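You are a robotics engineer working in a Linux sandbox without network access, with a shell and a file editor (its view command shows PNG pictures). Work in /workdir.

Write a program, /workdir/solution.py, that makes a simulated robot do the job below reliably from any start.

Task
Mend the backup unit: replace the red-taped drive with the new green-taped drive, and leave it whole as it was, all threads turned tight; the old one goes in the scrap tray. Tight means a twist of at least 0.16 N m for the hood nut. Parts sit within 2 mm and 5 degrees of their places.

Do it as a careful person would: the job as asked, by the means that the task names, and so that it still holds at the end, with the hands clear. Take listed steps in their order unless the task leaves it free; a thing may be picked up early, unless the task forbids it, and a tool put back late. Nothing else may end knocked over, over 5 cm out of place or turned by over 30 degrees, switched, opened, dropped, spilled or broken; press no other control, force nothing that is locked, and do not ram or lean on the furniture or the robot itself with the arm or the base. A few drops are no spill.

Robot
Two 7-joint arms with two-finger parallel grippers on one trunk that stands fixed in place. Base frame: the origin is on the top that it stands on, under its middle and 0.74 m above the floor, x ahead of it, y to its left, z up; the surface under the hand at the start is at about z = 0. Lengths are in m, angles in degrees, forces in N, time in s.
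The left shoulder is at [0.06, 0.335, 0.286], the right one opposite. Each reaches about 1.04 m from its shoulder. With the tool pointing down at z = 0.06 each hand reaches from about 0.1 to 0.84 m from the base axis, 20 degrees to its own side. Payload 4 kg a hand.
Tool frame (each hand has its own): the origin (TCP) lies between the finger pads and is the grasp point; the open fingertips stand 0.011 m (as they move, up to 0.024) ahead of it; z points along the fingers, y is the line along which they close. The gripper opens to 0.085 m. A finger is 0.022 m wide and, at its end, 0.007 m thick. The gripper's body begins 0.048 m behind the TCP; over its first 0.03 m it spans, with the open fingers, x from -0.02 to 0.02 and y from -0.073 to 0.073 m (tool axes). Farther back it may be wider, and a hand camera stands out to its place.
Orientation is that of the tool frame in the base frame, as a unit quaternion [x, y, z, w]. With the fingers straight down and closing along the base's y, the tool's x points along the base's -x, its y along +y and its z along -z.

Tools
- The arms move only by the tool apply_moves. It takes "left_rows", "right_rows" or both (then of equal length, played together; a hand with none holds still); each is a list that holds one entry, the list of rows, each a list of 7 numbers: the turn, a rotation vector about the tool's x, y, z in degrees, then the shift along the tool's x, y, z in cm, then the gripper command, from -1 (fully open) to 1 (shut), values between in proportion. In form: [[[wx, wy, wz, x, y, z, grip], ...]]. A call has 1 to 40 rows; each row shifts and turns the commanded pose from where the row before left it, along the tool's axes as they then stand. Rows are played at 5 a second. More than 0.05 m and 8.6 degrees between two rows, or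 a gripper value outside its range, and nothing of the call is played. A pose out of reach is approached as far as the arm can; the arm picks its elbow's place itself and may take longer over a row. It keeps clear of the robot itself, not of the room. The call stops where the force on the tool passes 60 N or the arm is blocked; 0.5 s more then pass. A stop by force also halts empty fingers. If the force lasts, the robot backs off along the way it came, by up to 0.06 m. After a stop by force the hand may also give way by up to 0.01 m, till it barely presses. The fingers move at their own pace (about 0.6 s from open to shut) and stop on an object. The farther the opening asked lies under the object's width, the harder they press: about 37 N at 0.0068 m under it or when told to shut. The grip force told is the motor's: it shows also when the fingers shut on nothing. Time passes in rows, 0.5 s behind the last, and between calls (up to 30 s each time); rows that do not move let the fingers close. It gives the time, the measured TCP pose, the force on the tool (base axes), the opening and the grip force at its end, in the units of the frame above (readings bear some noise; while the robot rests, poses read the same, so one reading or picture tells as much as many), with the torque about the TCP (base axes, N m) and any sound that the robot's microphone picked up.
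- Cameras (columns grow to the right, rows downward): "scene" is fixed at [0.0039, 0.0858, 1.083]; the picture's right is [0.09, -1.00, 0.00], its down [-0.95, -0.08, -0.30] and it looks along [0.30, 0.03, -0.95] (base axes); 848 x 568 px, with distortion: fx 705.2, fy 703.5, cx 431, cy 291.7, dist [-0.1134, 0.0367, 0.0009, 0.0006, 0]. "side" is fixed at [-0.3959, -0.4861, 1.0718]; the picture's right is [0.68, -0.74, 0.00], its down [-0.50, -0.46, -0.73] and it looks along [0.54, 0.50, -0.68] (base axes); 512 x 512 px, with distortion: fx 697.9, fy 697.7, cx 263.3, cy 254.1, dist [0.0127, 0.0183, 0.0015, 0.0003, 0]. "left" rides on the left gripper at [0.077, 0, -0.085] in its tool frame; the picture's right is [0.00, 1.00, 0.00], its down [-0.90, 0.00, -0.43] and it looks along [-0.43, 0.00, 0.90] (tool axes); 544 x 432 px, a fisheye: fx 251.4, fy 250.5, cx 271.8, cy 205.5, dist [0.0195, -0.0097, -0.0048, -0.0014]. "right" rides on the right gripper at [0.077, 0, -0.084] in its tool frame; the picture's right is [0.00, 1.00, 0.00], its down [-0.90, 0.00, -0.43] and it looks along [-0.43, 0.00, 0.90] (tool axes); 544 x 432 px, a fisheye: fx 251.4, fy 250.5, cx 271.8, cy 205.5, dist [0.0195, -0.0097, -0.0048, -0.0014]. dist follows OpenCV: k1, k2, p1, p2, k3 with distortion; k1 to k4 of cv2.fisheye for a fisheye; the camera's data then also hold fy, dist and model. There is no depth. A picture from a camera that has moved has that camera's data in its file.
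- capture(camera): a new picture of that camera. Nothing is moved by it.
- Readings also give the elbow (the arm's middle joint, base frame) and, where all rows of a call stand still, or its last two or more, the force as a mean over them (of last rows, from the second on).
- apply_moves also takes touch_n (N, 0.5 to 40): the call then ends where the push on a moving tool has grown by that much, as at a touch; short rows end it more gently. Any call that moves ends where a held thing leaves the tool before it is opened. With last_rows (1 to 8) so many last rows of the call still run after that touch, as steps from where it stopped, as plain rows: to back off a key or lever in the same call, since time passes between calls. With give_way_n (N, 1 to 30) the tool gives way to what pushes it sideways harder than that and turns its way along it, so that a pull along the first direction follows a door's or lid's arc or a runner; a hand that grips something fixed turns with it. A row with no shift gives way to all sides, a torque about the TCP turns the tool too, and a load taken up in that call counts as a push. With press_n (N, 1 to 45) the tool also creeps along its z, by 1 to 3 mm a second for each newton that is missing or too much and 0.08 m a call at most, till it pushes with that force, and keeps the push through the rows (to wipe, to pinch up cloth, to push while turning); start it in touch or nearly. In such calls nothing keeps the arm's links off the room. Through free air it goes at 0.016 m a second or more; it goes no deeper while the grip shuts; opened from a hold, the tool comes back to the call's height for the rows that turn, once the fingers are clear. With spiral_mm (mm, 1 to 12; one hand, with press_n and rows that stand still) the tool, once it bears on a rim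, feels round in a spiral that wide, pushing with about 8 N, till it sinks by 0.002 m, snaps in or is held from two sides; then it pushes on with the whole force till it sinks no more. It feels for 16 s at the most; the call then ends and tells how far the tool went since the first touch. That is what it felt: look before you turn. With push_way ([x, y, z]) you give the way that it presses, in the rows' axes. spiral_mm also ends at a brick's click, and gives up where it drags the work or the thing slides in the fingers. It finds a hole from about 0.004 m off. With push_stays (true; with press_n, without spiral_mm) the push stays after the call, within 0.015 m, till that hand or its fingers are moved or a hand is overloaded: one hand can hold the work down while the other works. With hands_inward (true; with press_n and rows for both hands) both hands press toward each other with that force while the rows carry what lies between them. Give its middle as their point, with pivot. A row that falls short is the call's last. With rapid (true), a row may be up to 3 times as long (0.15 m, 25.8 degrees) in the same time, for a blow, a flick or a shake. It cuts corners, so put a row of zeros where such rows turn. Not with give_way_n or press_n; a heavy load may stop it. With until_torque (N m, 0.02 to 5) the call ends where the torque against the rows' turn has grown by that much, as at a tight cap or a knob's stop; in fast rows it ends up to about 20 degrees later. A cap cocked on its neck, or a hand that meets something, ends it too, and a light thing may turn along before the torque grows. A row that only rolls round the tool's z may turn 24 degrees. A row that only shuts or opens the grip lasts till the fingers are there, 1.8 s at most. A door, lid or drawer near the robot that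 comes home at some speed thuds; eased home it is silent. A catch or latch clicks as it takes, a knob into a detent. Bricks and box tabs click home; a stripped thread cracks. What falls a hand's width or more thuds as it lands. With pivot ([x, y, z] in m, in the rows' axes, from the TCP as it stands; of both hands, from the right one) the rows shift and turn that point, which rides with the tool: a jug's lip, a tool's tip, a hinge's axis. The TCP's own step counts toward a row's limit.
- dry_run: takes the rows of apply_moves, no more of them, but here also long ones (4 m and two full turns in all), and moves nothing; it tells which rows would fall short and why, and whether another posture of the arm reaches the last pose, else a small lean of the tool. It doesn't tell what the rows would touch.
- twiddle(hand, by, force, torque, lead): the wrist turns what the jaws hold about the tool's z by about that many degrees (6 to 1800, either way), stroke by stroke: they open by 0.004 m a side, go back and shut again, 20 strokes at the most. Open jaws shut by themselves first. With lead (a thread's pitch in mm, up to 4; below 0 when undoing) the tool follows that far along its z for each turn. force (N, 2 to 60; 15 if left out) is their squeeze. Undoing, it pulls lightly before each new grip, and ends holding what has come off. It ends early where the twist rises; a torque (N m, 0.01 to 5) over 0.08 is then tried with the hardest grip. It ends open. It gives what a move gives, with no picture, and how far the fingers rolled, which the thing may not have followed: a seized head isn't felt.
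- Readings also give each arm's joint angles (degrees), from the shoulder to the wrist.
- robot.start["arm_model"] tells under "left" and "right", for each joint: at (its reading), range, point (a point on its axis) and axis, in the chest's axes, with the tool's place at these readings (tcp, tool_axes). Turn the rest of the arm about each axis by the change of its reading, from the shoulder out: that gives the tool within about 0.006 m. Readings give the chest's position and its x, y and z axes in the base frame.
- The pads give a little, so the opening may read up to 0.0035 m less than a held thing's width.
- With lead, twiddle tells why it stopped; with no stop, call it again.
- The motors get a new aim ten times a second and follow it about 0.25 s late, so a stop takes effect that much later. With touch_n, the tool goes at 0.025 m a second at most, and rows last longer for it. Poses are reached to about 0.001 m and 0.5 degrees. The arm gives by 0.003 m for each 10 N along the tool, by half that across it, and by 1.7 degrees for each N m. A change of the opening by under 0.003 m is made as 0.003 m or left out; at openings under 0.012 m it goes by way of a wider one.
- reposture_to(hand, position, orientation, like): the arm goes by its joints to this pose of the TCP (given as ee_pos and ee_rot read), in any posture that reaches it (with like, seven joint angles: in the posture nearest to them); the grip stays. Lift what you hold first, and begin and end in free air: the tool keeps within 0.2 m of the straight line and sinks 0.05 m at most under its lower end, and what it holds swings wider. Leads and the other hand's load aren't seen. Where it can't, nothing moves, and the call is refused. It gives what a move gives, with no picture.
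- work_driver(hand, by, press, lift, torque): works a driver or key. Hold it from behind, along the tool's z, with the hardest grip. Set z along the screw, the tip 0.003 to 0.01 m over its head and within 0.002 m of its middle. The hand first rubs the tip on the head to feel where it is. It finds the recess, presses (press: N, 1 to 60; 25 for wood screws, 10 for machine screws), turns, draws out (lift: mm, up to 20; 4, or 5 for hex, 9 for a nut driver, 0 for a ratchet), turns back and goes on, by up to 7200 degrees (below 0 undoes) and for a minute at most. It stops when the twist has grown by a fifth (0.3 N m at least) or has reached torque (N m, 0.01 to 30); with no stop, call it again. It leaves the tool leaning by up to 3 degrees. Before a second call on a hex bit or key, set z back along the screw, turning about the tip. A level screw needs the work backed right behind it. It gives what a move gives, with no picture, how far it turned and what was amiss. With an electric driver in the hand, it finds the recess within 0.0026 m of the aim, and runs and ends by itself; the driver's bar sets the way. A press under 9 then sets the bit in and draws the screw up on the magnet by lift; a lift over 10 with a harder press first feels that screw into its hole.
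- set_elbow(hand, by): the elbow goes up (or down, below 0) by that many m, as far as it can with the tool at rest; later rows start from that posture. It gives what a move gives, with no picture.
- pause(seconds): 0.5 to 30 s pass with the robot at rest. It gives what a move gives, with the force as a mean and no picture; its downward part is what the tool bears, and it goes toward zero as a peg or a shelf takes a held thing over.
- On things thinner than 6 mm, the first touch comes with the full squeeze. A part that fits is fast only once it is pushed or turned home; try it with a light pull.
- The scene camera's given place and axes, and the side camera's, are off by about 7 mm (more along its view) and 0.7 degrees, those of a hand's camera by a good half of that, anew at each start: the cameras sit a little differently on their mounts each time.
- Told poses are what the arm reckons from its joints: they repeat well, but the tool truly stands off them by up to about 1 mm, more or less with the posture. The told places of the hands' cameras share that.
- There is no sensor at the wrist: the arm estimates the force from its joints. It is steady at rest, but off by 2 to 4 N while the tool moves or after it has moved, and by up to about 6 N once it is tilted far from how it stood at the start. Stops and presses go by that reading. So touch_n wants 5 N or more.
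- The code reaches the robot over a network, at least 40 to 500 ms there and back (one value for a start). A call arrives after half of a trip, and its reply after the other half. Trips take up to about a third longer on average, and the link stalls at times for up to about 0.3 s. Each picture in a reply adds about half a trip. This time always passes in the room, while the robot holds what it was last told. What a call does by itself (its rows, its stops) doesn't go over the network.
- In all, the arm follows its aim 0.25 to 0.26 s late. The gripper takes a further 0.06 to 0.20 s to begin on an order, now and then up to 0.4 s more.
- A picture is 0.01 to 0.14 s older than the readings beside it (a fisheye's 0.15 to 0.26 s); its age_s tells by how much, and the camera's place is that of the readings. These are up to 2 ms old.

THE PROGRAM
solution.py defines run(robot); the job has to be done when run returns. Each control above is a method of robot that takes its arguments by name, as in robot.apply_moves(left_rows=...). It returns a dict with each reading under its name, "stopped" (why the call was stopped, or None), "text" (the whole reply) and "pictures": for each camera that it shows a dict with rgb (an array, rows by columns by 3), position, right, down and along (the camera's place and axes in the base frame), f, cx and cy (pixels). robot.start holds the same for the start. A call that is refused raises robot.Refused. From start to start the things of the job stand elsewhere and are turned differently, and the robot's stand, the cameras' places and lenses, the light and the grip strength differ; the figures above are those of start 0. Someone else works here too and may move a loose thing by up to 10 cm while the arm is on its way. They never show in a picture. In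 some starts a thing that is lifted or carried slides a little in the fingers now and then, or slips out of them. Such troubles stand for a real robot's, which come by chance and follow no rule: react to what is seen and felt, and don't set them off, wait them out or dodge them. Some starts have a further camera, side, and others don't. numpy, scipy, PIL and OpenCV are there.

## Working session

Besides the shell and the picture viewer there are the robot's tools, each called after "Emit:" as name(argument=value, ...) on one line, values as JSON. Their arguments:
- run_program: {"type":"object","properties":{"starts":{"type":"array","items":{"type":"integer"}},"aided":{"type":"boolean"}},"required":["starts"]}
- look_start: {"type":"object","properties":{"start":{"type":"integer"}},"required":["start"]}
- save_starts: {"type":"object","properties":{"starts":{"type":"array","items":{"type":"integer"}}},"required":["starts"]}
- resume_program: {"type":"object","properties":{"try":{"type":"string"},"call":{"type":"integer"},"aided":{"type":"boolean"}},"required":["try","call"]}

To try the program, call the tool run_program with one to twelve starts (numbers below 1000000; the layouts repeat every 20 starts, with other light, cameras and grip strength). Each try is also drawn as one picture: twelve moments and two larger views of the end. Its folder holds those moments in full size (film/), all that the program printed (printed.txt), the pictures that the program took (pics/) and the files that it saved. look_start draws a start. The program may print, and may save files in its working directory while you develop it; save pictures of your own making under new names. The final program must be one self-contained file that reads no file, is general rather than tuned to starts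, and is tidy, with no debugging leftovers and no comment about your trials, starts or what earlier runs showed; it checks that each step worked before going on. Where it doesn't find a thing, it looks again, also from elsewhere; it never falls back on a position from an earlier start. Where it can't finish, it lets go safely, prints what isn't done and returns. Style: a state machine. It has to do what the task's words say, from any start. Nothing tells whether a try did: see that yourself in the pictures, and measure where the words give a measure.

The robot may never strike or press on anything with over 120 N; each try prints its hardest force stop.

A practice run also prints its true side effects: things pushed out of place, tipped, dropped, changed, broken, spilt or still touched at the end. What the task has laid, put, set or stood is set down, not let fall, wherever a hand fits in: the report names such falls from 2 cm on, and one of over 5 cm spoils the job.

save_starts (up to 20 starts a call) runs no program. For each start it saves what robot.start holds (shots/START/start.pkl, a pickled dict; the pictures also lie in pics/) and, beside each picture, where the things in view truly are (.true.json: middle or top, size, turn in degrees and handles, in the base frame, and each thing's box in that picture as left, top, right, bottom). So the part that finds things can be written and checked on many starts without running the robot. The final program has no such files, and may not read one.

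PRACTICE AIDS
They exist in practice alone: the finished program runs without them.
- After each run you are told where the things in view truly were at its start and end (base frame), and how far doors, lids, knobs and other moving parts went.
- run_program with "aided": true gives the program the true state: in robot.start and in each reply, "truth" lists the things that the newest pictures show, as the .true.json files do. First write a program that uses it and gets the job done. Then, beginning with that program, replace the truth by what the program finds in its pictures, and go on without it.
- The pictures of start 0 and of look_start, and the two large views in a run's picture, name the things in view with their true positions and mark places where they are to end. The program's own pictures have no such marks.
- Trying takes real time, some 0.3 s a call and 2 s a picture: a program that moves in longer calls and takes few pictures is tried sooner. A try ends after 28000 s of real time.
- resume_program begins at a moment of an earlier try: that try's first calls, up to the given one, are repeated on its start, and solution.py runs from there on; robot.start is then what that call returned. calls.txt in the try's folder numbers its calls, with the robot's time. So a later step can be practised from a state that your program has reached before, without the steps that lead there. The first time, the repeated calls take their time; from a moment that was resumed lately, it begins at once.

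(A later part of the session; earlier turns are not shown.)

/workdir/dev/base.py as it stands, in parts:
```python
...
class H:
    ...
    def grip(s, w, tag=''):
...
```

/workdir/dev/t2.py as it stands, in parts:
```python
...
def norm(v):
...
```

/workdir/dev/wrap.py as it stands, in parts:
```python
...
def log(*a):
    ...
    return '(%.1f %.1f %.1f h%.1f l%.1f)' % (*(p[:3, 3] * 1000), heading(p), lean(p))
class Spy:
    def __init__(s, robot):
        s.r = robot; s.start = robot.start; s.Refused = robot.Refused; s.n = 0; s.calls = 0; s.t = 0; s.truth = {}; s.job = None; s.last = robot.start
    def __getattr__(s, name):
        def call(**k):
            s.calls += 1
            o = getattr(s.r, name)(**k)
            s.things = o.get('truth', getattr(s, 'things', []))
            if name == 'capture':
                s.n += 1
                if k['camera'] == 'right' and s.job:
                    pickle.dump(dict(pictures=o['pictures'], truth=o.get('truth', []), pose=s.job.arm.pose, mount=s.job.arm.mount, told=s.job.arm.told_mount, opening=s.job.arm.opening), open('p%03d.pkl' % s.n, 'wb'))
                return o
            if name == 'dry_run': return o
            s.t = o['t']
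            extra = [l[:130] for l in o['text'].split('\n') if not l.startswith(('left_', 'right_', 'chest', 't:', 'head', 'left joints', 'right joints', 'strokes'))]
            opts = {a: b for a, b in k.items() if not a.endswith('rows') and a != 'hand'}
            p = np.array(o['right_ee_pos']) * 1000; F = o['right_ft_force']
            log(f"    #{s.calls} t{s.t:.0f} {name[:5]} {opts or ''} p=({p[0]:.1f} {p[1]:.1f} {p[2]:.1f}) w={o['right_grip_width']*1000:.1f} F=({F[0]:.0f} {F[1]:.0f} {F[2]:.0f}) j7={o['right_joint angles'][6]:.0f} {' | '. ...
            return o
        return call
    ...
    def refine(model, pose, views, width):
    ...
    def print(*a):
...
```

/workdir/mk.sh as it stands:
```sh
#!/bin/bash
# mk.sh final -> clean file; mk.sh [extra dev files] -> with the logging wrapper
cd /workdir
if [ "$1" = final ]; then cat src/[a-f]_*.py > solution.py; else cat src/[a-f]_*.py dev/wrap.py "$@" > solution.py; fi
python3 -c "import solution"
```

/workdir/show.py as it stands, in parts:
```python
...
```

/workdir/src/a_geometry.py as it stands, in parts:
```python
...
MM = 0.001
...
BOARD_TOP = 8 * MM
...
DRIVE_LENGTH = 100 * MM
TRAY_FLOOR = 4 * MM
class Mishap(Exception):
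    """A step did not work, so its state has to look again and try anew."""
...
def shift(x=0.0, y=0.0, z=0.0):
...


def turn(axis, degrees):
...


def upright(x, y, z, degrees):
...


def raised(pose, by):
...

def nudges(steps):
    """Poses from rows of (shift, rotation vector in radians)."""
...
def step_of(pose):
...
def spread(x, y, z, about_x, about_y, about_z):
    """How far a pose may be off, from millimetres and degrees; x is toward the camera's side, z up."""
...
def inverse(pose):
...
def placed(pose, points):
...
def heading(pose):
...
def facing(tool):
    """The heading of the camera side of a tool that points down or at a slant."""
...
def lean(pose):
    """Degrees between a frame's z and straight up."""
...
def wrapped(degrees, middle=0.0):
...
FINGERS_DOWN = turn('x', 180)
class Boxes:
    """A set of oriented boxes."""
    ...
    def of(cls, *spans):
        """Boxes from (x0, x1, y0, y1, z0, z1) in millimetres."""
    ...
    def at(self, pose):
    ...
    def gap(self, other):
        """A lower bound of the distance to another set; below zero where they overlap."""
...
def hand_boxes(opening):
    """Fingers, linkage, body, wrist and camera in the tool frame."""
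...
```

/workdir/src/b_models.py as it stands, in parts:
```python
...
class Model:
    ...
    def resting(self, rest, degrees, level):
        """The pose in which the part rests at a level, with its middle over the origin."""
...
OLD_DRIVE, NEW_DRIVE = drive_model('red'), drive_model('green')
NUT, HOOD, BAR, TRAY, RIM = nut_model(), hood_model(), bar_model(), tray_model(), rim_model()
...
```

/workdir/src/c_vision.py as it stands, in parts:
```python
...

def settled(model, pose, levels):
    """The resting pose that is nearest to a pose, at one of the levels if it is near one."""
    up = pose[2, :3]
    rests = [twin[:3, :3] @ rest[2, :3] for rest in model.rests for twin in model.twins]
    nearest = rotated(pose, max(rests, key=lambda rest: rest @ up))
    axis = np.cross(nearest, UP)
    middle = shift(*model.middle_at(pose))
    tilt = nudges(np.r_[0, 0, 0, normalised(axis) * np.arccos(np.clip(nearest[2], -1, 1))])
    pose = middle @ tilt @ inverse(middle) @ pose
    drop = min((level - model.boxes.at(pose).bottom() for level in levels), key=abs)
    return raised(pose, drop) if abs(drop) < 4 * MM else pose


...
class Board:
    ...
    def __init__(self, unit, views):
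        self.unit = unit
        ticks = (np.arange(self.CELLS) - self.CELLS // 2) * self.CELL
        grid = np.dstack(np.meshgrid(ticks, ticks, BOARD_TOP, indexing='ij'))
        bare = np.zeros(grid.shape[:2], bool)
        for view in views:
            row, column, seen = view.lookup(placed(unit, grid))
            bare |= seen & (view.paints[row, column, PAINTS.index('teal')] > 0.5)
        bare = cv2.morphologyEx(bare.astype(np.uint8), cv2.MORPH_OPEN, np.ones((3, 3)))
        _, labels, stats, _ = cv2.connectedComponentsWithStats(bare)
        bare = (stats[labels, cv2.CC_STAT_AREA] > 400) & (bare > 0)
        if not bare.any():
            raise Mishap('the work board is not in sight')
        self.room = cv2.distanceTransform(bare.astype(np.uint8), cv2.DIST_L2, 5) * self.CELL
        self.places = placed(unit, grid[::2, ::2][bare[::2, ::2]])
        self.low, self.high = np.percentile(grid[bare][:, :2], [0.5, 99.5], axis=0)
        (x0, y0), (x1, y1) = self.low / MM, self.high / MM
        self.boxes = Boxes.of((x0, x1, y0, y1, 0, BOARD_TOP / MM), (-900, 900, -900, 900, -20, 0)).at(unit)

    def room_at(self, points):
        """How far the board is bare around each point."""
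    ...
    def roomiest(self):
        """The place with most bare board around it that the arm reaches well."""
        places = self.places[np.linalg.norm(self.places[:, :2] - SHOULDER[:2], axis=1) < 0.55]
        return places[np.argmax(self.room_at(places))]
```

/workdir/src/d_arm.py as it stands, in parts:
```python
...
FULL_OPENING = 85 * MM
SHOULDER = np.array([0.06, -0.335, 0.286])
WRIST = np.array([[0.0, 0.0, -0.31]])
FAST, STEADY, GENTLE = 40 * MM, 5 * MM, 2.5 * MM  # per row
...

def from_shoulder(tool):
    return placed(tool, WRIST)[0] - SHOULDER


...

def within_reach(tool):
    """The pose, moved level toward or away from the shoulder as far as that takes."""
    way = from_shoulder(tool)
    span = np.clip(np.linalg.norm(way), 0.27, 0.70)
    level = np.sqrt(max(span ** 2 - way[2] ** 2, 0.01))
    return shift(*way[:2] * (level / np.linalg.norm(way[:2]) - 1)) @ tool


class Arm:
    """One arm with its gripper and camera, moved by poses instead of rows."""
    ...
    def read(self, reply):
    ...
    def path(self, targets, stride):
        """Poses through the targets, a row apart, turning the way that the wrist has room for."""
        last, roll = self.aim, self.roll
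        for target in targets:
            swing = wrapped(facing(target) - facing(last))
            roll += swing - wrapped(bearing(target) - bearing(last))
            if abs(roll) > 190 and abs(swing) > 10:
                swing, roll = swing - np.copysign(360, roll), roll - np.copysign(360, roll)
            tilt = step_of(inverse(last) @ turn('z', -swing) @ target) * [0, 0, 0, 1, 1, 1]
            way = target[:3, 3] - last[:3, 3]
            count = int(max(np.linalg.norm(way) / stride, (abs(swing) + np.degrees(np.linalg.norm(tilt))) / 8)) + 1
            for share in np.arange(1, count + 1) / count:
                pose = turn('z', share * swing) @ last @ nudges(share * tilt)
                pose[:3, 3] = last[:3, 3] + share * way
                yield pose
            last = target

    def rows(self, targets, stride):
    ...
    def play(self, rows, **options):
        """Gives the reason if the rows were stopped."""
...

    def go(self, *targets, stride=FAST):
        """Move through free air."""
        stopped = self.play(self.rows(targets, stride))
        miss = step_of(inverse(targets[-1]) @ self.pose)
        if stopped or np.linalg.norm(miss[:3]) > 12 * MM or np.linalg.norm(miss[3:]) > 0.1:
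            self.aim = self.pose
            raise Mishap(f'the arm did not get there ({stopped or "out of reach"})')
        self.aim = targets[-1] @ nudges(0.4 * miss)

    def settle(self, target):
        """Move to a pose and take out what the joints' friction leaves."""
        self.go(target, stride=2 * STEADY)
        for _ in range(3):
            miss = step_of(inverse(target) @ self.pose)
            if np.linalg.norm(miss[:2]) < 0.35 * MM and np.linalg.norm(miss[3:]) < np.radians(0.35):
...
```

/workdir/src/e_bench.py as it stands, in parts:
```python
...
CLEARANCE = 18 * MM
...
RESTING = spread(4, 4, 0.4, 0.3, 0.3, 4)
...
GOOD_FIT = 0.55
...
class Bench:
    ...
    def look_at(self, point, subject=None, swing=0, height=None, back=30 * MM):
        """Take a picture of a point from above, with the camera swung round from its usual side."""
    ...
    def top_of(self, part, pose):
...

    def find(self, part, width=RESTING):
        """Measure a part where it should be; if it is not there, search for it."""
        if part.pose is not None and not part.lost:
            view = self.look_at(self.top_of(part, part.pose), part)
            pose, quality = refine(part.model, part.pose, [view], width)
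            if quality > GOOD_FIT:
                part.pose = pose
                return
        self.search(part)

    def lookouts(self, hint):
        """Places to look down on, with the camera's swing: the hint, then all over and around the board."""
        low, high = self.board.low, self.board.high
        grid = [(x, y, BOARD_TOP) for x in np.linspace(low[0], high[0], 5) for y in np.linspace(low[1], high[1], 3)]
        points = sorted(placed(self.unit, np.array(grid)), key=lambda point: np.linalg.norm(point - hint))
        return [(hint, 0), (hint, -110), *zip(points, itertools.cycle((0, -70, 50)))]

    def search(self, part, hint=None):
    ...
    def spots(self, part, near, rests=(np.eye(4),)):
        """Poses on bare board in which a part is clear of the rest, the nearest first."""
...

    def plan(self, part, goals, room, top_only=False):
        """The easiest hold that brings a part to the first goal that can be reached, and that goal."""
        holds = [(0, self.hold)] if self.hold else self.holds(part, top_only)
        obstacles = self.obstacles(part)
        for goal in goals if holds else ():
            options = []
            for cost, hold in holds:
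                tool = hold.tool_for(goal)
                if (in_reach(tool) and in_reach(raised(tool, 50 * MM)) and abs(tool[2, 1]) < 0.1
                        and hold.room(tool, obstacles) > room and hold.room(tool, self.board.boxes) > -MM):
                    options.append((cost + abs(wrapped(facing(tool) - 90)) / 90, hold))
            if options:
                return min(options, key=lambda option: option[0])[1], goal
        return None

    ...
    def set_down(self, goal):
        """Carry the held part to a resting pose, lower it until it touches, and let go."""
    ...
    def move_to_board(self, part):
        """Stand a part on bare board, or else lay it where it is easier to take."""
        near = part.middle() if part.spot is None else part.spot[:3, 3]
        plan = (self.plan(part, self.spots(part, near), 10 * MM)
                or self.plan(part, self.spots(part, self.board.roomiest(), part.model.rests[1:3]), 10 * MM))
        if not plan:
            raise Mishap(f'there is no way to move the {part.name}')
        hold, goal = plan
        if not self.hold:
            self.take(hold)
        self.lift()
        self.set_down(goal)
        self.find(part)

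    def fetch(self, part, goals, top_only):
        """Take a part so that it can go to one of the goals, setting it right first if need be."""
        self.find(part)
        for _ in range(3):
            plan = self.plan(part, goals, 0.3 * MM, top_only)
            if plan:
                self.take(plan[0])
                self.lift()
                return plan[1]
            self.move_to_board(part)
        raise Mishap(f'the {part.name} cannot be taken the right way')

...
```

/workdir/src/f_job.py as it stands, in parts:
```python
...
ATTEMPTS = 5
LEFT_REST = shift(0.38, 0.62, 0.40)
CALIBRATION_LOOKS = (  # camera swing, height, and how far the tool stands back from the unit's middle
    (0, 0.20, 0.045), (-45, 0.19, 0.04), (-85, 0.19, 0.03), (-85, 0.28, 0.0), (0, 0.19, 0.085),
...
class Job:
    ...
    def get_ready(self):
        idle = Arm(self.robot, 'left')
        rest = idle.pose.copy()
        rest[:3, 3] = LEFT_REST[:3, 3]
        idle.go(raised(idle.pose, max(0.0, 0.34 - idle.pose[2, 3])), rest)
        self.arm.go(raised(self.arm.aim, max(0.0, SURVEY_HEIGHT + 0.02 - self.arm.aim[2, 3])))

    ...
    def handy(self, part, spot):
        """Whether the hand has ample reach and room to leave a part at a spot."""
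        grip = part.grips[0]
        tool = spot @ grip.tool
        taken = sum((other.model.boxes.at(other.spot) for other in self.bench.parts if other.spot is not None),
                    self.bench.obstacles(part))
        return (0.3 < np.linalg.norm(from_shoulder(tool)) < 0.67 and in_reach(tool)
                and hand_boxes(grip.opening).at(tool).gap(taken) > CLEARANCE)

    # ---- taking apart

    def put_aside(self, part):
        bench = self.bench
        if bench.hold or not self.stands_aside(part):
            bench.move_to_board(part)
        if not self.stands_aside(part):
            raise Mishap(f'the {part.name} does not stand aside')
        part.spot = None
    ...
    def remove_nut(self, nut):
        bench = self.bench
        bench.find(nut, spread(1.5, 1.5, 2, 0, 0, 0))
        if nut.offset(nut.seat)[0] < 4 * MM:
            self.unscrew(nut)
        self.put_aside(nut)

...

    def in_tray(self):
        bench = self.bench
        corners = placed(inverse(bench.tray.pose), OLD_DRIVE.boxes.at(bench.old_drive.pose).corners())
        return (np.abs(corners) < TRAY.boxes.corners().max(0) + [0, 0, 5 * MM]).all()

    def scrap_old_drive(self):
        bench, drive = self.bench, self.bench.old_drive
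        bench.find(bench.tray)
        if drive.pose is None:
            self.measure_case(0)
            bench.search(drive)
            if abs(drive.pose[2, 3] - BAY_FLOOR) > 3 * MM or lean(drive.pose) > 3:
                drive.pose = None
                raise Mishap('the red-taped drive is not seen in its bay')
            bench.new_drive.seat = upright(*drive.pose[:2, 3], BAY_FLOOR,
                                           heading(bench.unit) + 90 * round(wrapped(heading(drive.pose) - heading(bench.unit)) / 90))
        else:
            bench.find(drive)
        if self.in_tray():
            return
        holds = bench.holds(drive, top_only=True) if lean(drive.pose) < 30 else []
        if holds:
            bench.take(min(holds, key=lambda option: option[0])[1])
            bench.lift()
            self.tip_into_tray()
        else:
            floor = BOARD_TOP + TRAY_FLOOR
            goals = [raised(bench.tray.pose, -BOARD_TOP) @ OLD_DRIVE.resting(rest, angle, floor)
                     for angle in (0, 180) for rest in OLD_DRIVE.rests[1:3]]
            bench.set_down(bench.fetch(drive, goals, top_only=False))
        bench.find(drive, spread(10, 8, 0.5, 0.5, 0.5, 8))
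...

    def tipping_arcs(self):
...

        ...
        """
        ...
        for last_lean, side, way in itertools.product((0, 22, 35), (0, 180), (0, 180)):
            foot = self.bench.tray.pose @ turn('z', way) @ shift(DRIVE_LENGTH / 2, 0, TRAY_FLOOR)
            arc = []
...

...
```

```bash
cd /workdir && sed -n '/find p32/,/find p40/p' runs/017_start0/log.txt | grep -E "#" | tail -9 | cut -c1-130; echo; grep -B5 -A12 -m1 "^!!" runs/017_start3/log.txt | cut -c1-210; grep -h "commanded" runs/0*/printed.txt runs/0*/calls.txt | grep -o "the commanded[^']*" | sort | uniq -c | sort -rn | head -5 | cut -c1-250; python3 show.py a.png 0.6 3 shots/0/pics/*side*.png shots/6/pics/*scene*.png shots/0/pics/*left*.png shots/7/pics/*scene*.png shots/12/pics/*scene*.png shots/12/pics/*left*.png
```

```text
    #128 t639 apply  p=(290.2 134.9 106.4) w=70.0 F=(1 -2 -0) j7=14 heard: pop
    #130 t640 apply  p=(290.1 134.6 120.9) w=70.0 F=(2 -2 -2) j7=15 
    #131 t642 apply  p=(290.1 134.3 228.9) w=70.0 F=(2 -1 -0) j7=17 
    #133 t647 apply  p=(323.5 -112.3 115.6) w=70.0 F=(1 -1 -1) j7=86 
    #134 t650 apply {'touch_n': 7.0} p=(323.6 -111.9 94.0) w=70.0 F=(1 -1 2) j7=87 stopped in row 11 (right hand): the force on th
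    #135 t654 apply  p=(325.3 -166.4 34.9) w=70.0 F=(1 0 5) j7=64 
    #136 t656 apply  p=(325.3 -166.7 34.7) w=79.2 F=(2 -1 1) j7=64 
    #137 t657 apply  p=(323.9 -167.8 78.4) w=79.2 F=(1 -1 0) j7=62 
    #138 t659 apply  p=(324.4 -164.5 119.3) w=85.2 F=(2 -2 -0) j7=60 

    #130 t616 apply  p=(289.8 85.0 107.3) w=85.1 F=(1 -0 0) j7=18 
    #131 t618 apply  p=(289.7 85.0 107.6) w=70.0 F=(1 -1 2) j7=19 
  gauge p39 q=0.64 in hand (-0.0 -0.0 -88.0 h-0.0 l0.2) (289.6 85.0 19.6 h90.2 l0.3) err=(-0.3 -0.2 -0.4) true yaw -90.0 tilt 0
    #133 t619 apply  p=(289.6 85.4 121.1) w=70.0 F=(-2 0 -6) j7=19 heard: pop
    #134 t621 apply  p=(289.6 84.6 228.9) w=0.0 F=(-2 0 -2) j7=22 stopped in row 4 (right hand): the held thing left the tool; the commanded pose is now the measured one
!! t621 scrap old drive: the part slipped out of the fingers
== RECOVER t621 #134 
    #135 t622 apply  p=(289.4 84.4 274.5) w=0.0 F=(-1 -1 -2) j7=23 
  SEARCH p39 red-taped drive q=0.64
    #136 t623 apply  p=(289.6 54.6 299.5) w=84.7 F=(1 -1 -1) j7=25 
   cands p40 [('(289.8 85.1 19.9 h90.2 l0.0)', 0.92), ('(182.4 80.8 121.3 h-91.4 l90.6)', 0.0), ('(260.4 170.7 25.3 h-166.3 l89.9)', 0.0)]
    #138 t628 apply  p=(290.3 84.7 219.5) w=84.7 F=(2 -1 -1) j7=-60 
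    #140 t631 apply  p=(289.9 55.1 219.9) w=84.7 F=(0 -1 -2) j7=22 
   cands p42 [('(289.9 85.3 19.9 h90.0 l0.1)', 0.98), ('(289.9 85.3 20.0 h90.0 l0.1)', 0.97), ('(313.0 8.1 44.7 h41.8 l79.4)', 0.35)]
  searched p42 red-taped drive (289.9 85.3 19.9 h90.0 l0.1) err=(-0.2 0.3 -1.1) true yaw -90.0 tilt 0
== SCRAP_OLD_DRIVE t631 #141 
    #142 t635 apply  p=(322.7 -213.9 120.3) w=84.7 F=(-3 0 -1) j7=60 
  find p43 scrap tray q=0.90 (324.2 -183.8 6.2 h-89.7 l0.3) err=(-0.9 1.3 -2.3) true yaw -90.0 tilt 0
     22 the commanded pose now l
     14 the commanded pose now 
      8 the commanded pose is now the measured one
      3 the commanded pose now lies on the row
      2 the commanded pose is now
```

View /workdir/a.png

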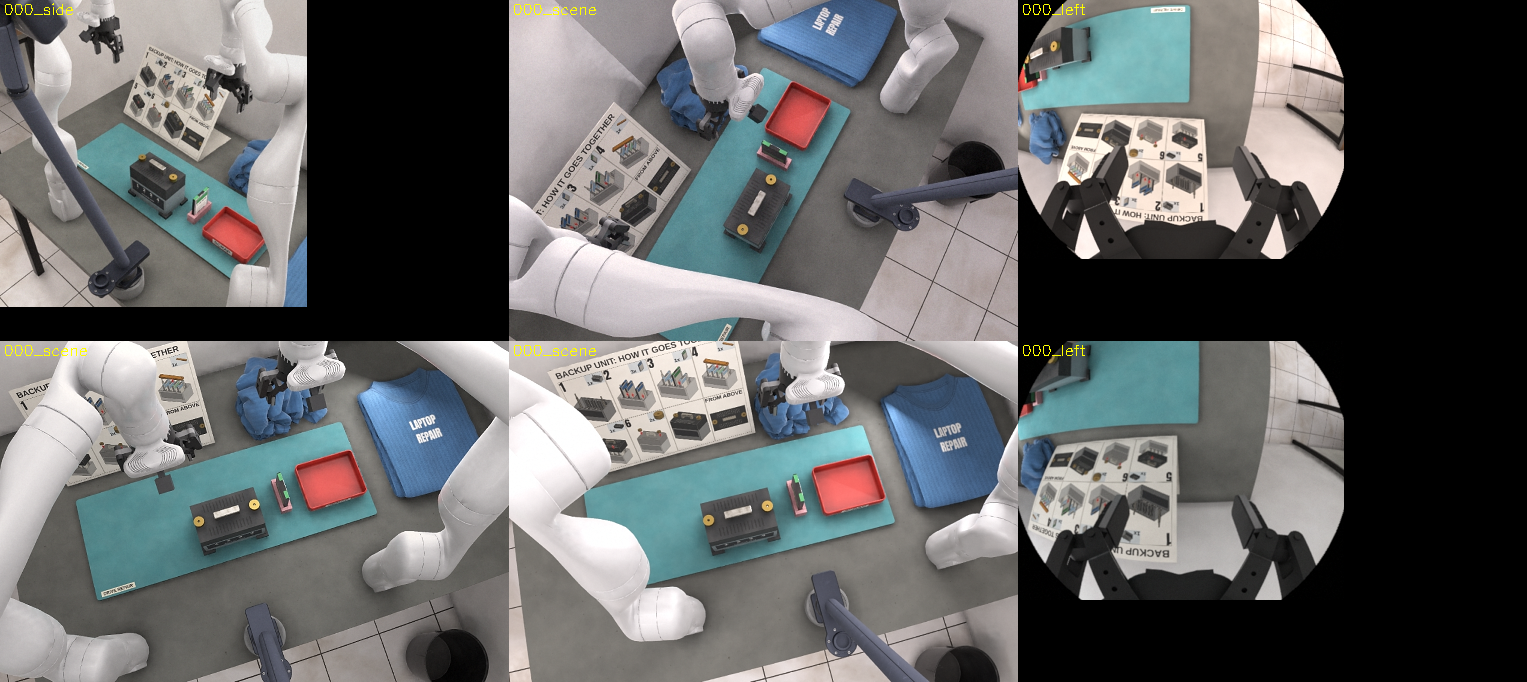

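```bash
cd /workdir && cat > ed.py <<'EOF'
def sub(f, old, new, count=1):
    f = '/workdir/' + f; s = open(f).read()
    assert old in s, (f, old[:70])
    open(f, 'w').write(s.replace(old, new) if count == 0 else s.replace(old, new, count))
def between(f, start, end, new):
    f = '/workdir/' + f; s = open(f).read()
    i = s.index(start); j = s.index(end, i + 1) if end else len(s)
    open(f, 'w').write(s[:i] + new + s[j:])
A, B, C, D, E, F = ['src/' + n + '.py' for n in 'a_geometry b_models c_vision d_arm e_bench f_job'.split()]
EOF
python3 - <<'EOF'
from ed import *
between(D,"SHOULDER =","WRIST =","SHOULDERS = {'right': np.array([0.06, -0.335, 0.286]), 'left': np.array([0.06, 0.335, 0.286])}\n")
between(D,"def from_shoulder","def within_reach",'''def from_shoulder(tool, side='right'):
    return placed(tool, WRIST)[0] - SHOULDERS[side]


def bearing(tool, side='right'):
    x, y, _ = from_shoulder(tool, side)
    return np.degrees(np.arctan2(y, x))


def in_reach(tool, spare=0.0):
    """A quick test of whether the right arm can take a pose, clear of the left arm's column."""
    return (lean(tool) > 118 and 0.26 + spare < np.linalg.norm(from_shoulder(tool)) < 0.71 - spare
            and abs(wrapped(facing(tool) - bearing(tool))) < 145
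            and np.linalg.norm(from_shoulder(tool, 'left')[:2]) > 0.17 + 2 * spare)


''')
sub(D,"wrapped(bearing(target) - bearing(last))","wrapped(bearing(target, self.side) - bearing(last, self.side))")
between(D,"    def go(self","    def settle",'''    def go(self, *targets, stride=FAST):
        """Move through free air. After contact the commanded pose is not known, so a second try may follow."""
        for way in (targets, targets[-1:]):
            stopped = self.play(self.rows(way, stride))
            miss = step_of(inverse(targets[-1]) @ self.pose)
            if not stopped and np.linalg.norm(miss[:3]) < 5 * MM and np.linalg.norm(miss[3:]) < np.radians(3):
                self.aim = targets[-1] @ nudges(0.4 * miss)
                return
            self.aim = self.pose
            if stopped:
                break
        raise Mishap(f'the arm did not get there ({stopped or "out of reach"})')

''')
sub(C,"SHOULDER[:2]","SHOULDERS['right'][:2]")
sub(C,'''        self.boxes = Boxes.of((x0, x1, y0, y1, 0, BOARD_TOP / MM), (-900, 900, -900, 900, -20, 0)).at(unit)
''','''        self.boxes = Boxes.of((x0, x1, y0, y1, 0, BOARD_TOP / MM), (-900, 900, -900, 900, -20, 0)).at(unit)
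        self.beyond = Boxes.of((x0, x1, y0 - 300, y0 - 45, 0, 270), (x0, x1, y1 + 60, y1 + 300, 0, 270)).at(unit)
''')
between(E,"    def find(self","    def lookouts",'''    def find(self, part, width=RESTING):
        """Measure a part from two sides where it should be; if it is not there, search for it."""
        if part.pose is not None and not part.lost:
            views = [self.look_at(self.top_of(part, part.pose), part, back=back) for back in (0.095, 0.005)]
            pose, quality = refine(part.model, part.pose, views, width)
            if quality > GOOD_FIT:
                part.pose = pose
                return
        self.search(part)

''')
sub(E,'''    def plan(self, part, goals, room, top_only=False):''','''    def plan(self, part, goals, roomy, top_only=False):''')
sub(E,'''        obstacles = self.obstacles(part)
        for goal in goals if holds''','''        obstacles, room = self.obstacles(part), 0.3 * MM
        if roomy:
            obstacles, room = obstacles + self.board.beyond, 10 * MM
        for goal in goals if holds''')
sub(E,"self.spots(part, near), 10 * MM)","self.spots(part, near), roomy=True)")
sub(E,"part.model.rests[1:3]), 10 * MM))","part.model.rests[1:3]), roomy=True))")
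sub(E,"self.plan(part, goals, 0.3 * MM, top_only)","self.plan(part, goals, False, top_only)")
sub(F,"LEFT_REST = shift(0.38, 0.62, 0.40)\n","")
between(F,"        idle = Arm(","        self.arm.go(raised(self.arm.aim, max(0.0, SURVEY",'''        """Swing the left arm out to the side, and lift the right one above everything."""
        idle = Arm(self.robot, 'left')
        high = raised(idle.pose, max(0.0, 0.36 - idle.pose[2, 3]))
        rest = upright(*SHOULDERS['left'][:2], 0.4, 70) @ shift(x=0.44) @ FINGERS_DOWN
        idle.go(high, rest @ turn('z', bearing(high, 'left') - facing(high)))
''')
between(F,"                    self.bench.obstacles(part))","    # ---- taking apart",'''                    self.bench.obstacles(part) + self.bench.board.beyond)
        return in_reach(tool, spare=35 * MM) and hand_boxes(grip.opening).at(tool).gap(taken) > CLEARANCE

''')
sub(F,"spread(1.5, 1.5, 2, 0, 0, 0)","spread(1.5, 1.5, 3, 0, 0, 0)")
sub(F,"foot = self.bench.tray.pose @ turn('z', way) @ shift(DRIVE_LENGTH / 2, 0, TRAY_FLOOR)","foot = self.tray_floor() @ turn('z', way) @ shift(x=DRIVE_LENGTH / 2)")
between(F,"            floor = BOARD_TOP + TRAY_FLOOR","            bench.set_down(bench.fetch",'''            goals = [self.tray_floor() @ OLD_DRIVE.resting(rest, angle, 0.0)
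                     for angle in (0, 180) for rest in OLD_DRIVE.rests[1:3]]
''')
sub(F,'''    def in_tray(self):
        bench = self.bench
        corners = placed(inverse(bench.tray.pose), OLD_DRIVE.boxes.at(bench.old_drive.pose).corners())
        return (np.abs(corners) < TRAY.boxes.corners().max(0) + [0, 0, 5 * MM]).all()
''','''    def tray_floor(self):
        tray = self.bench.tray.pose
        return upright(*tray[:2, 3], BOARD_TOP + TRAY_FLOOR, heading(tray))

    def in_tray(self):
        corners = OLD_DRIVE.boxes.at(inverse(self.tray_floor()) @ self.bench.old_drive.pose).corners()
        return (np.abs(corners) < TRAY.boxes.corners().max(0)).all()
''')
sub('dev/wrap.py',"            opts = {","""            if s.job and s.job.bench.old_drive.pose is not None and p_near(o, s): extra.append(str([(t['centre'], t['yaw'], t['tilt']) for t in s.things if t['name'] == 'red-taped drive']))
            opts = {""")
sub('dev/wrap.py',"class Spy:","def p_near(o, s): return s.job.bench.tray.pose is not None and np.linalg.norm(s.job.bench.tray.pose[:2, 3] - o['right_ee_pos'][:2]) < 0.06 and o['right_ee_pos'][2] < 0.1\nclass Spy:")
sub('dev/wrap.py',"l[:130]","l[:230]")
EOF
./mk.sh
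```

```text
(no output)
```

Emit:
run_program(starts=[1,4,6,9,12,15], aided=true)

```text
start 1: the program ran to its end; ended at 626 s after 142 calls; force stops 0; side effects: none; picture: runs/018_start1/film.png
truly, at the start (base frame, m): black hood middle [0.29, 0.2, 0.123], turned -90.0 degrees; green-taped drive middle [0.325, 0.05, 0.058], turned -90.0 degrees; hood nut middle [0.29, 0.266, 0.141], turned -90.0 degrees; hood nut middle [0.29, 0.134, 0.141], turned -90.0 degrees; scrap top [0.325, -0.085, 0.012], turned -90.0 degrees; drive leaflet middle [0.6, 0.445, 0.133], turned -89.0 degrees; rumpled work t-shirt middle [0.592, -0.007, 0.044], its own corners (two of the hem, then the upper outer ends) [[0.498, -0.015, 0.003], [0.602, 0.011, 0.002], [0.511, -0.136, 0.012], [0.523, 0.052, 0.001]], the middle of its top edge [0.702, -0.039, 0.005], 12% lying open; backup unit case middle [0.29, 0.2, 0.077], turned -90.0 degrees; teal work board middle [0.345, 0.2, 0.019], turned -90.0 degrees; scrap tray middle [0.325, -0.085, 0.026], turned -90.0 degrees
truly, at the end (base frame, m): clamp bar middle [0.29, 0.2, 0.125], turned -90.0 degrees; black hood middle [0.422, 0.205, 0.045], turned -90.0 degrees; blue-taped drive middle [0.29, 0.245, 0.07], turned -90.0 degrees; blue-taped drive middle [0.29, 0.215, 0.07], turned -90.0 degrees; blue-taped drive middle [0.29, 0.155, 0.07], turned -90.0 degrees; green-taped drive middle [0.325, 0.05, 0.058], turned -90.0 degrees; hood nut middle [0.44, -0.064, 0.016], turned -113.0 degrees; hood nut middle [0.439, 0.004, 0.016], turned -100.0 degrees; red-taped drive middle [0.29, 0.185, 0.07], turned -90.0 degrees; scrap top [0.325, -0.085, 0.012], turned -90.0 degrees; backup unit case middle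 [0.29, 0.2, 0.077], turned -90.0 degrees; teal work board middle [0.345, 0.2, 0.019], turned -90.0 degrees; scrap tray middle [0.325, -0.085, 0.026], turned -90.0 degrees; rumpled work t-shirt middle [0.592, -0.007, 0.044], its own corners (two of the hem, then the upper outer ends) [[0.498, -0.015, 0.003], [0.602, 0.011, 0.002], [0.511, -0.136, 0.012], [0.523, 0.052, 0.001]], the middle of its top edge [0.702, -0.039, 0.005], 12% lying open; drive leaflet middle [0.6, 0.445, 0.133], turned -89.0 degrees
t557 remove left nut: the part slipped out of the fingers
t602 remove bar: there is no way to move the retaining bar
t608 remove bar: there is no way to move the retaining bar
t613 remove bar: there is no way to move the retaining bar
t619 remove bar: there is no way to move the retaining bar
t625 remove bar: there is no way to move the retaining bar
t625 leaving: -1.0070588235294116 is not a number from -1 to 1
t625 leaving: -1.0070588235294116 is not a number from -1 to 1
t625 Not done: remove bar, scrap old drive, fit new drive, fit bar, fit hood, fit left nut, fit right nut, check result

start 4: the program ran to its end; ended at 1262 s after 339 calls; force stops 0; side effects: none; picture: runs/018_start4/film.png
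truly, at the start (base frame, m): black hood middle [0.29, 0.1, 0.123], turned -90.0 degrees; green-taped drive middle [0.325, -0.05, 0.058], turned -90.0 degrees; hood nut middle [0.29, 0.166, 0.141], turned -90.0 degrees; hood nut middle [0.29, 0.034, 0.141], turned -90.0 degrees; scrap top [0.325, -0.185, 0.012], turned -90.0 degrees; drive leaflet middle [0.613, 0.26, 0.133], turned -87.0 degrees; scrap tray middle [0.325, -0.185, 0.026], turned -90.0 degrees; backup unit case middle [0.29, 0.1, 0.077], turned -90.0 degrees; teal work board middle [0.345, 0.1, 0.019], turned -90.0 degrees; rumpled work t-shirt middle [0.592, -0.107, 0.044], its own corners (two of the hem, then the upper outer ends) [[0.498, -0.115, 0.003], [0.602, -0.089, 0.002], [0.511, -0.236, 0.012], [0.523, -0.048, 0.001]], the middle of its top edge [0.702, -0.139, 0.005], 12% lying open
truly, at the end (base frame, m): black hood middle [0.289, 0.099, 0.123], turned -90.0 degrees; green-taped drive middle [0.29, 0.085, 0.07], turned -90.0 degrees; hood nut middle [0.29, 0.166, 0.141], turned -133.0 degrees; hood nut middle [0.29, 0.034, 0.141], turned -145.0 degrees; red-taped drive middle [0.324, -0.196, 0.017], turned 68.0 degrees; scrap top [0.325, -0.185, 0.012], turned -90.0 degrees; scrap tray middle [0.325, -0.185, 0.026], turned -90.0 degrees; rumpled work t-shirt middle [0.592, -0.107, 0.044], its own corners (two of the hem, then the upper outer ends) [[0.498, -0.115, 0.003], [0.602, -0.089, 0.002], [0.511, -0.236, 0.012], [0.523, -0.048, 0.001]], the middle of its top edge [0.702, -0.139, 0.005], 12% lying open; folded work t-shirt middle [0.394, -0.489, 0.029], turned -89.0 degrees; backup unit case middle [0.29, 0.1, 0.077], turned -90.0 degrees; folded work t-shirt middle [0.411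, -0.484, 0.009], turned -91.0 degrees; teal work board middle [0.345, 0.1, 0.019], turned -90.0 degrees
t1261 leaving: -1.004705882352941 is not a number from -1 to 1
t1261 leaving: -1.004705882352941 is not a number from -1 to 1
t1261 The backup unit is mended.

start 6: the program ran to its end; ended at 1316 s after 349 calls; force stops 0; side effects: none; picture: runs/018_start6/film.png
truly, at the start (base frame, m): black hood middle [0.24, 0.15, 0.123], turned -90.0 degrees; green-taped drive middle [0.275, 0.0, 0.058], turned -90.0 degrees; hood nut middle [0.24, 0.216, 0.141], turned -90.0 degrees; hood nut middle [0.24, 0.084, 0.141], turned -90.0 degrees; scrap top [0.275, -0.135, 0.012], turned -90.0 degrees; backup unit case middle [0.24, 0.15, 0.077], turned -90.0 degrees; rumpled work t-shirt middle [0.542, -0.057, 0.044], its own corners (two of the hem, then the upper outer ends) [[0.448, -0.065, 0.003], [0.552, -0.039, 0.002], [0.461, -0.186, 0.012], [0.473, 0.002, 0.001]], the middle of its top edge [0.652, -0.089, 0.005], 12% lying open; teal work board middle [0.295, 0.15, 0.019], turned -90.0 degrees; scrap tray middle [0.275, -0.135, 0.026], turned -90.0 degrees; drive leaflet middle [0.565, 0.335, 0.133], turned -94.0 degrees
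truly, at the end (base frame, m): black hood middle [0.24, 0.15, 0.123], turned -90.0 degrees; green-taped drive middle [0.24, 0.135, 0.07], turned -90.0 degrees; hood nut middle [0.24, 0.216, 0.141], turned -125.0 degrees; hood nut middle [0.24, 0.084, 0.141], turned 69.0 degrees; red-taped drive middle [0.275, -0.127, 0.017], turned 112.0 degrees; scrap top [0.275, -0.135, 0.012], turned -90.0 degrees; scrap tray middle [0.275, -0.135, 0.026], turned -90.0 degrees; rumpled work t-shirt middle [0.542, -0.057, 0.044], its own corners (two of the hem, then the upper outer ends) [[0.448, -0.065, 0.003], [0.552, -0.039, 0.002], [0.461, -0.186, 0.012], [0.473, 0.002, 0.001]], the middle of its top edge [0.652, -0.089, 0.005], 12% lying open; backup unit case middle [0.24, 0.15, 0.077], turned -90.0 degrees; teal work board middle [0.295, 0.15, 0.019], turned -90.0 degrees; folded work t-shirt middle [0.344, -0.439, 0.029], turned -89.0 degrees; folded work t-shirt middle [0.361, -0.434, 0.009], turned -91.0 degrees
t1315 leaving: -1.0070588235294116 is not a number from -1 to 1
t1315 leaving: -1.0070588235294116 is not a number from -1 to 1
t1315 The backup unit is mended.

start 9: the program ran to its end; ended at 1287 s after 353 calls; force stops 0; side effects: none; picture: runs/018_start9/film.png
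truly, at the start (base frame, m): black hood middle [0.29, 0.1, 0.123], turned -90.0 degrees; green-taped drive middle [0.325, -0.05, 0.058], turned -90.0 degrees; hood nut middle [0.29, 0.166, 0.141], turned -90.0 degrees; hood nut middle [0.29, 0.034, 0.141], turned -90.0 degrees; scrap top [0.325, -0.185, 0.012], turned -90.0 degrees; rumpled work t-shirt middle [0.592, -0.107, 0.044], its own corners (two of the hem, then the upper outer ends) [[0.498, -0.115, 0.003], [0.602, -0.089, 0.002], [0.511, -0.236, 0.012], [0.523, -0.048, 0.001]], the middle of its top edge [0.702, -0.139, 0.005], 12% lying open; drive leaflet middle [0.632, 0.234, 0.133], turned -89.0 degrees; scrap tray middle [0.325, -0.185, 0.026], turned -90.0 degrees; backup unit case middle [0.29, 0.1, 0.077], turned -90.0 degrees; teal work board middle [0.345, 0.1, 0.019], turned -90.0 degrees
truly, at the end (base frame, m): black hood middle [0.289, 0.099, 0.123], turned -90.0 degrees; green-taped drive middle [0.29, 0.085, 0.07], turned -90.0 degrees; hood nut middle [0.29, 0.166, 0.141], turned -119.0 degrees; hood nut middle [0.29, 0.034, 0.141], turned -145.0 degrees; red-taped drive middle [0.326, -0.194, 0.017], turned 69.0 degrees; scrap top [0.325, -0.185, 0.012], turned -90.0 degrees; scrap tray middle [0.325, -0.185, 0.026], turned -90.0 degrees; rumpled work t-shirt middle [0.592, -0.107, 0.044], its own corners (two of the hem, then the upper outer ends) [[0.498, -0.115, 0.003], [0.602, -0.089, 0.002], [0.511, -0.236, 0.012], [0.523, -0.048, 0.001]], the middle of its top edge [0.702, -0.139, 0.005], 12% lying open; folded work t-shirt middle [0.394, -0.489, 0.029], turned -89.0 degrees; backup unit case middle [0.29, 0.1, 0.077], turned -90.0 degrees; folded work t-shirt middle [0.411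, -0.484, 0.009], turned -91.0 degrees; teal work board middle [0.345, 0.1, 0.019], turned -90.0 degrees
t1286 leaving: -1.0023529411764702 is not a number from -1 to 1
t1286 leaving: -1.0023529411764702 is not a number from -1 to 1
t1286 The backup unit is mended.

start 12: the program ran to its end; ended at 1394 s after 370 calls; force stops 0; side effects: none; picture: runs/018_start12/film.png
truly, at the start (base frame, m): black hood middle [0.24, 0.15, 0.123], turned -90.0 degrees; green-taped drive middle [0.275, 0.0, 0.058], turned -90.0 degrees; hood nut middle [0.24, 0.216, 0.141], turned -90.0 degrees; hood nut middle [0.24, 0.084, 0.141], turned -90.0 degrees; scrap top [0.275, -0.135, 0.012], turned -90.0 degrees; rumpled work t-shirt middle [0.542, -0.057, 0.044], its own corners (two of the hem, then the upper outer ends) [[0.448, -0.065, 0.003], [0.552, -0.039, 0.002], [0.461, -0.186, 0.012], [0.473, 0.002, 0.001]], the middle of its top edge [0.652, -0.089, 0.005], 12% lying open; drive leaflet middle [0.572, 0.268, 0.133], turned -88.0 degrees; scrap tray middle [0.275, -0.135, 0.026], turned -90.0 degrees; backup unit case middle [0.24, 0.15, 0.077], turned -90.0 degrees; teal work board middle [0.295, 0.15, 0.019], turned -90.0 degrees
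truly, at the end (base frame, m): black hood middle [0.24, 0.15, 0.123], turned -90.0 degrees; green-taped drive middle [0.24, 0.135, 0.07], turned -90.0 degrees; hood nut middle [0.24, 0.216, 0.141], turned -124.0 degrees; hood nut middle [0.24, 0.084, 0.141], turned -132.0 degrees; red-taped drive middle [0.275, -0.125, 0.017], turned -82.0 degrees; scrap top [0.275, -0.135, 0.012], turned -90.0 degrees; scrap tray middle [0.275, -0.135, 0.026], turned -90.0 degrees; rumpled work t-shirt middle [0.542, -0.057, 0.044], its own corners (two of the hem, then the upper outer ends) [[0.448, -0.065, 0.003], [0.552, -0.039, 0.002], [0.461, -0.186, 0.012], [0.473, 0.002, 0.001]], the middle of its top edge [0.652, -0.089, 0.005], 12% lying open; backup unit case middle [0.24, 0.15, 0.077], turned -90.0 degrees; teal work board middle [0.295, 0.15, 0.019], turned -90.0 degrees; folded work t-shirt middle [0.344, -0.439, 0.029], turned -89.0 degrees; folded work t-shirt middle [0.361, -0.434, 0.009], turned -91.0 degrees
t808 fit hood: the fingers do not hold the hood
t1393 leaving: -1.0023529411764702 is not a number from -1 to 1
t1393 leaving: -1.0023529411764702 is not a number from -1 to 1
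t1393 The backup unit is mended.

start 15: the program ran to its end; ended at 1464 s after 404 calls; force stops 0; side effects: none; picture: runs/018_start15/film.png
truly, at the start (base frame, m): black hood middle [0.24, 0.1, 0.123], turned -90.0 degrees; green-taped drive middle [0.275, -0.05, 0.058], turned -90.0 degrees; hood nut middle [0.24, 0.166, 0.141], turned -90.0 degrees; hood nut middle [0.24, 0.034, 0.141], turned -90.0 degrees; scrap top [0.275, -0.185, 0.012], turned -90.0 degrees; drive leaflet middle [0.565, 0.213, 0.133], turned -86.0 degrees; rumpled work t-shirt middle [0.542, -0.107, 0.044], its own corners (two of the hem, then the upper outer ends) [[0.448, -0.115, 0.003], [0.552, -0.089, 0.002], [0.461, -0.236, 0.012], [0.473, -0.048, 0.001]], the middle of its top edge [0.652, -0.139, 0.005], 12% lying open; scrap tray middle [0.275, -0.185, 0.026], turned -90.0 degrees; backup unit case middle [0.24, 0.1, 0.077], turned -90.0 degrees; teal work board middle [0.295, 0.1, 0.019], turned -90.0 degrees
truly, at the end (base frame, m): black hood middle [0.24, 0.1, 0.123], turned -89.0 degrees; green-taped drive middle [0.24, 0.085, 0.07], turned -90.0 degrees; hood nut middle [0.24, 0.166, 0.141], turned -116.0 degrees; hood nut middle [0.24, 0.034, 0.141], turned 52.0 degrees; red-taped drive middle [0.274, -0.175, 0.017], turned 114.0 degrees; scrap top [0.275, -0.185, 0.012], turned -90.0 degrees; scrap tray middle [0.275, -0.185, 0.026], turned -90.0 degrees; rumpled work t-shirt middle [0.542, -0.107, 0.044], its own corners (two of the hem, then the upper outer ends) [[0.448, -0.115, 0.003], [0.552, -0.089, 0.002], [0.461, -0.236, 0.012], [0.473, -0.048, 0.001]], the middle of its top edge [0.652, -0.139, 0.005], 12% lying open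; backup unit case middle [0.24, 0.1, 0.077], turned -90.0 degrees; teal work board middle [0.295, 0.1, 0.019], turned -90.0 degrees; folded work t-shirt middle [0.344, -0.489, 0.029], turned -89.0 degrees; folded work t-shirt middle [0.361, -0.484, 0.009], turned -91.0 degrees
t825 fit hood: the part slipped out of the fingers
t907 fit left nut: the part slipped out of the fingers
t1463 leaving: -1.0070588235294116 is not a number from -1 to 1
t1463 leaving: -1.0070588235294116 is not a number from -1 to 1
t1463 The backup unit is mended.
```

```bash
cd /workdir; cat > st.py <<'EOF'
import sys,re,glob,numpy as np,collections
S=collections.defaultdict(list)
for f in sorted(sum((glob.glob(f'runs/{r}_start*/log.txt') for r in sys.argv[1:]),[])):
    st=''
    for l in open(f):
        if l.startswith('=='): st=l.split()[1]
        m=re.match(r'  (find|gauge|searched) p\d+ (.*?)(q=([\d.]+))? ?(in hand .*?\) )?\(.*err=\((.*?)\)',l)
        if m:
            key=(m[1],re.sub('right |left ','',m[2].strip()) or re.sub('_RIGHT|_LEFT','',st)); S[key].append([float(m[4] or 1),*map(float,m[6].split())])
        if 'spiral' in l: S[('spiral',st)].append([0,0,0,0])
        if 'SEARCH' in l and st not in('SURVEY_BOARD',): S[('SEARCH',l.split(' ',4)[4].split(' q=')[0])].append([0,0,0,0])
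for k,v in sorted(S.items()):
    v=np.array(v); print(f'{k[0]:8} {k[1]:18} n={len(v):3}', '' if k[0] in('spiral','SEARCH') else f'q {v[:,0].min():.2f}/{np.median(v[:,0]):.2f} err med {np.round(np.median(v[:,1:],0),1)} max {np.round(np.abs(v[:,1:]).max(0),1)}')
EOF
python3 st.py 018; grep -A45 "FIT_RIGHT_NUT" runs/018_start4/log.txt | grep -v "apply  p" | cut -c1-215 | head -20; grep "\[(\[" runs/018_start4/log.txt | sed 's/stopped.*| //' | cut -c1-150
```

```text
SEARCH   green-taped drive  n=  1 
SEARCH   hood               n=  2 
SEARCH   left hood nut      n=  2 
SEARCH   red-taped drive    n=  5 
find     green-taped drive  n= 15 q 0.66/0.74 err med [-0.3  0.2 -0.3] max [0.7 0.5 1.9]
find     hood               n= 24 q 0.64/0.74 err med [-0.2 -0.1 -0.2] max [1.5 0.8 0.9]
find     hood nut           n= 55 q 0.75/0.91 err med [-0.3 -0.3  0. ] max [1.2 0.9 1.1]
find     red-taped drive    n= 10 q 0.69/0.77 err med [-0.4  0.   0. ] max [1.2 1.2 0.6]
find     retaining bar      n= 25 q 0.88/1.00 err med [-0.4 -0.3  0.1] max [1.5 1.1 1.2]
find     scrap tray         n= 10 q 0.67/0.80 err med [-1.2  0.4 -1.6] max [2.  1.1 2. ]
gauge    FIT_BAR            n= 16 q 0.46/0.88 err med [-0.4  0.   0.6] max [1.3 2.7 1.4]
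gauge    FIT_HOOD           n= 18 q 0.53/0.71 err med [-0.4 -0.2  0.4] max [1.5 1.2 1.3]
gauge    FIT_NEW_DRIVE      n= 15 q 0.62/0.70 err med [-0.3  0.3 -0.3] max [0.8 1.  0.9]
gauge    FIT_NUT            n= 31 q 0.75/0.85 err med [-0.4  0.2  0.4] max [1.6 0.8 1.3]
gauge    REMOVE_BAR         n=  5 q 0.64/0.74 err med [-0.1  3.6  1.2] max [1.7 4.2 1.4]
gauge    REMOVE_HOOD        n=  6 q 0.57/0.74 err med [0.2 0.2 0.2] max [0.7 1.8 0.3]
gauge    SCRAP_OLD_DRIVE    n= 10 q 0.63/0.69 err med [-0.2 -0.1 -0.4] max [1.3 1.1 1.7]
searched green-taped drive  n=  7 q 1.00/1.00 err med [-0.1 -0.2 -0.2] max [ 33.5 241.   52.8]
searched hood               n=  2 q 1.00/1.00 err med [-0.4  0.  -0.2] max [0.5 0.3 0.2]
searched hood nut           n=  2 q 1.00/1.00 err med [ 0.  -0.4  0.2] max [0.2 0.6 0.2]
searched red-taped drive    n=  5 q 1.00/1.00 err med [-0.4 -0.5  0. ] max [0.9 0.8 0.1]
searched scrap tray         n=  6 q 1.00/1.00 err med [-0.8  0.6 -0.9] max [2.2 0.7 1.6]
spiral   FIT_BAR            n=  1 
spiral   FIT_HOOD           n=  2 
== FIT_RIGHT_NUT t1012 #290 
  find p89 right hood nut q=0.96 (372.5 239.6 7.6 h90.2 l0.0) err=(-0.5 -0.4 -0.4) true yaw -112.0 tilt 0
  take right hood nut 0 (372.5 239.6 34.1 h90.2 l180.0)
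    #296 t1021 apply {'touch_n': 7.0} p=(372.4 239.7 34.3) w=36.4 F=(-1 2 -2) j7=20 
  gauge p90 q=0.83 in hand (0.4 -0.2 -26.3 h-0.0 l0.6) (372.5 240.1 8.2 h90.4 l0.7) err=(0.5 0.2 0.2) true yaw -112.0 tilt 1
  gauge p91 q=0.89 in hand (0.3 -0.2 -25.9 h0.0 l1.8) (288.4 33.2 165.1 h90.4 l1.5) err=(0.4 0.4 0.1) true yaw -112.0 tilt 0
    #303 t1029 apply {'touch_n': 7.0} p=(289.3 33.2 174.8) w=20.7 F=(-0 2 -2) j7=23 
    #306 t1032 apply {'touch_n': 7.0} p=(290.0 33.2 164.5) w=20.7 F=(-1 3 -2) j7=22 stopped in row 6 (right hand): the force on the tool changed by as much as was asked; the commanded pose now lies on the row's line
  gauge p92 q=0.86 in hand (0.3 -0.1 -26.0 h-0.0 l3.2) (290.0 34.2 138.5 h90.4 l1.6) err=(0.1 0.5 0.5) true yaw -112.0 tilt 0
  find p94 right hood nut q=0.80 (289.6 33.7 137.9 h90.3 l1.4) err=(-0.4 -0.1 -0.1) true yaw -112.0 tilt 0
    #315 t1042 apply {'touch_n': 7.0} p=(290.0 34.1 165.9) w=35.5 F=(-1 2 -4) j7=20 
    #319 t1096 twidd {'by': 720, 'force': 37, 'lead': 0.8, 'torque': 0.3} p=(290.1 34.0 163.9) w=32.0 F=(0 2 -2) j7=-126 fingers rolled: 720.0
    #320 t1158 twidd {'by': 720, 'force': 37, 'lead': 0.8, 'torque': 0.3} p=(290.0 32.3 163.5) w=32.0 F=(-1 2 -4) j7=-126 fingers rolled: 720.0
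    #321 t1218 twidd {'by': 720, 'force': 37, 'lead': 0.8, 'torque': 0.3} p=(290.3 33.3 161.8) w=32.0 F=(-0 1 -0) j7=-125 fingers rolled: 720.0
    #322 t1231 twidd {'by': 720, 'force': 37, 'lead': 0.8, 'torque': 0.3} p=(290.0 33.3 161.7) w=32.5 F=(1 2 -1) j7=-152 fingers rolled: 21.0 | stopped: the twist at the wrist rose to the torque asked for
    #323 t1243 twidd {'by': 720, 'force': 37, 'lead': 0.8, 'torque': 0.3} p=(289.7 33.1 161.2) w=32.5 F=(-0 3 -0) j7=-156 fingers rolled: 2.0 | stopped: the twist at the wrist rose to the torque asked for
  find p96 right hood nut q=0.75 (289.8 33.6 133.1 h90.4 l0.0) err=(-0.2 -0.4 0.1) true yaw -145.0 tilt 0
== CHECK_RESULT t1253 #329 
== SCRAP_OLD_DRIVE t1253 #329 
  find p98 scrap tray q=0.67 (323.4 -184.3 6.9 h-89.6 l0.4) err=(-1.5 0.7 -1.6) true yaw -90.0 tilt 0
    #154 t648 apply {'touch_n': 7.0} p=(323.1 -162.8 94.6) w=70.0 F=(-0 3 -2) j7=101 [([0.323, -0.149, 0.06], -90.0, 22)]
    #155 t652 apply  p=(324.1 -218.7 35.0) w=70.0 F=(1 3 -0) j7=75 [([0.324, -0.196, 0.021], -90.0, 85)]
    #156 t653 apply  p=(323.9 -218.9 33.1) w=79.2 F=(-0 1 -2) j7=75 [([0.324, -0.196, 0.017], 72.0, 90)]
    #157 t655 apply  p=(323.9 -219.0 79.2) w=79.6 F=(-1 2 -4) j7=73 [([0.324, -0.196, 0.017], 72.0, 90)]
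```

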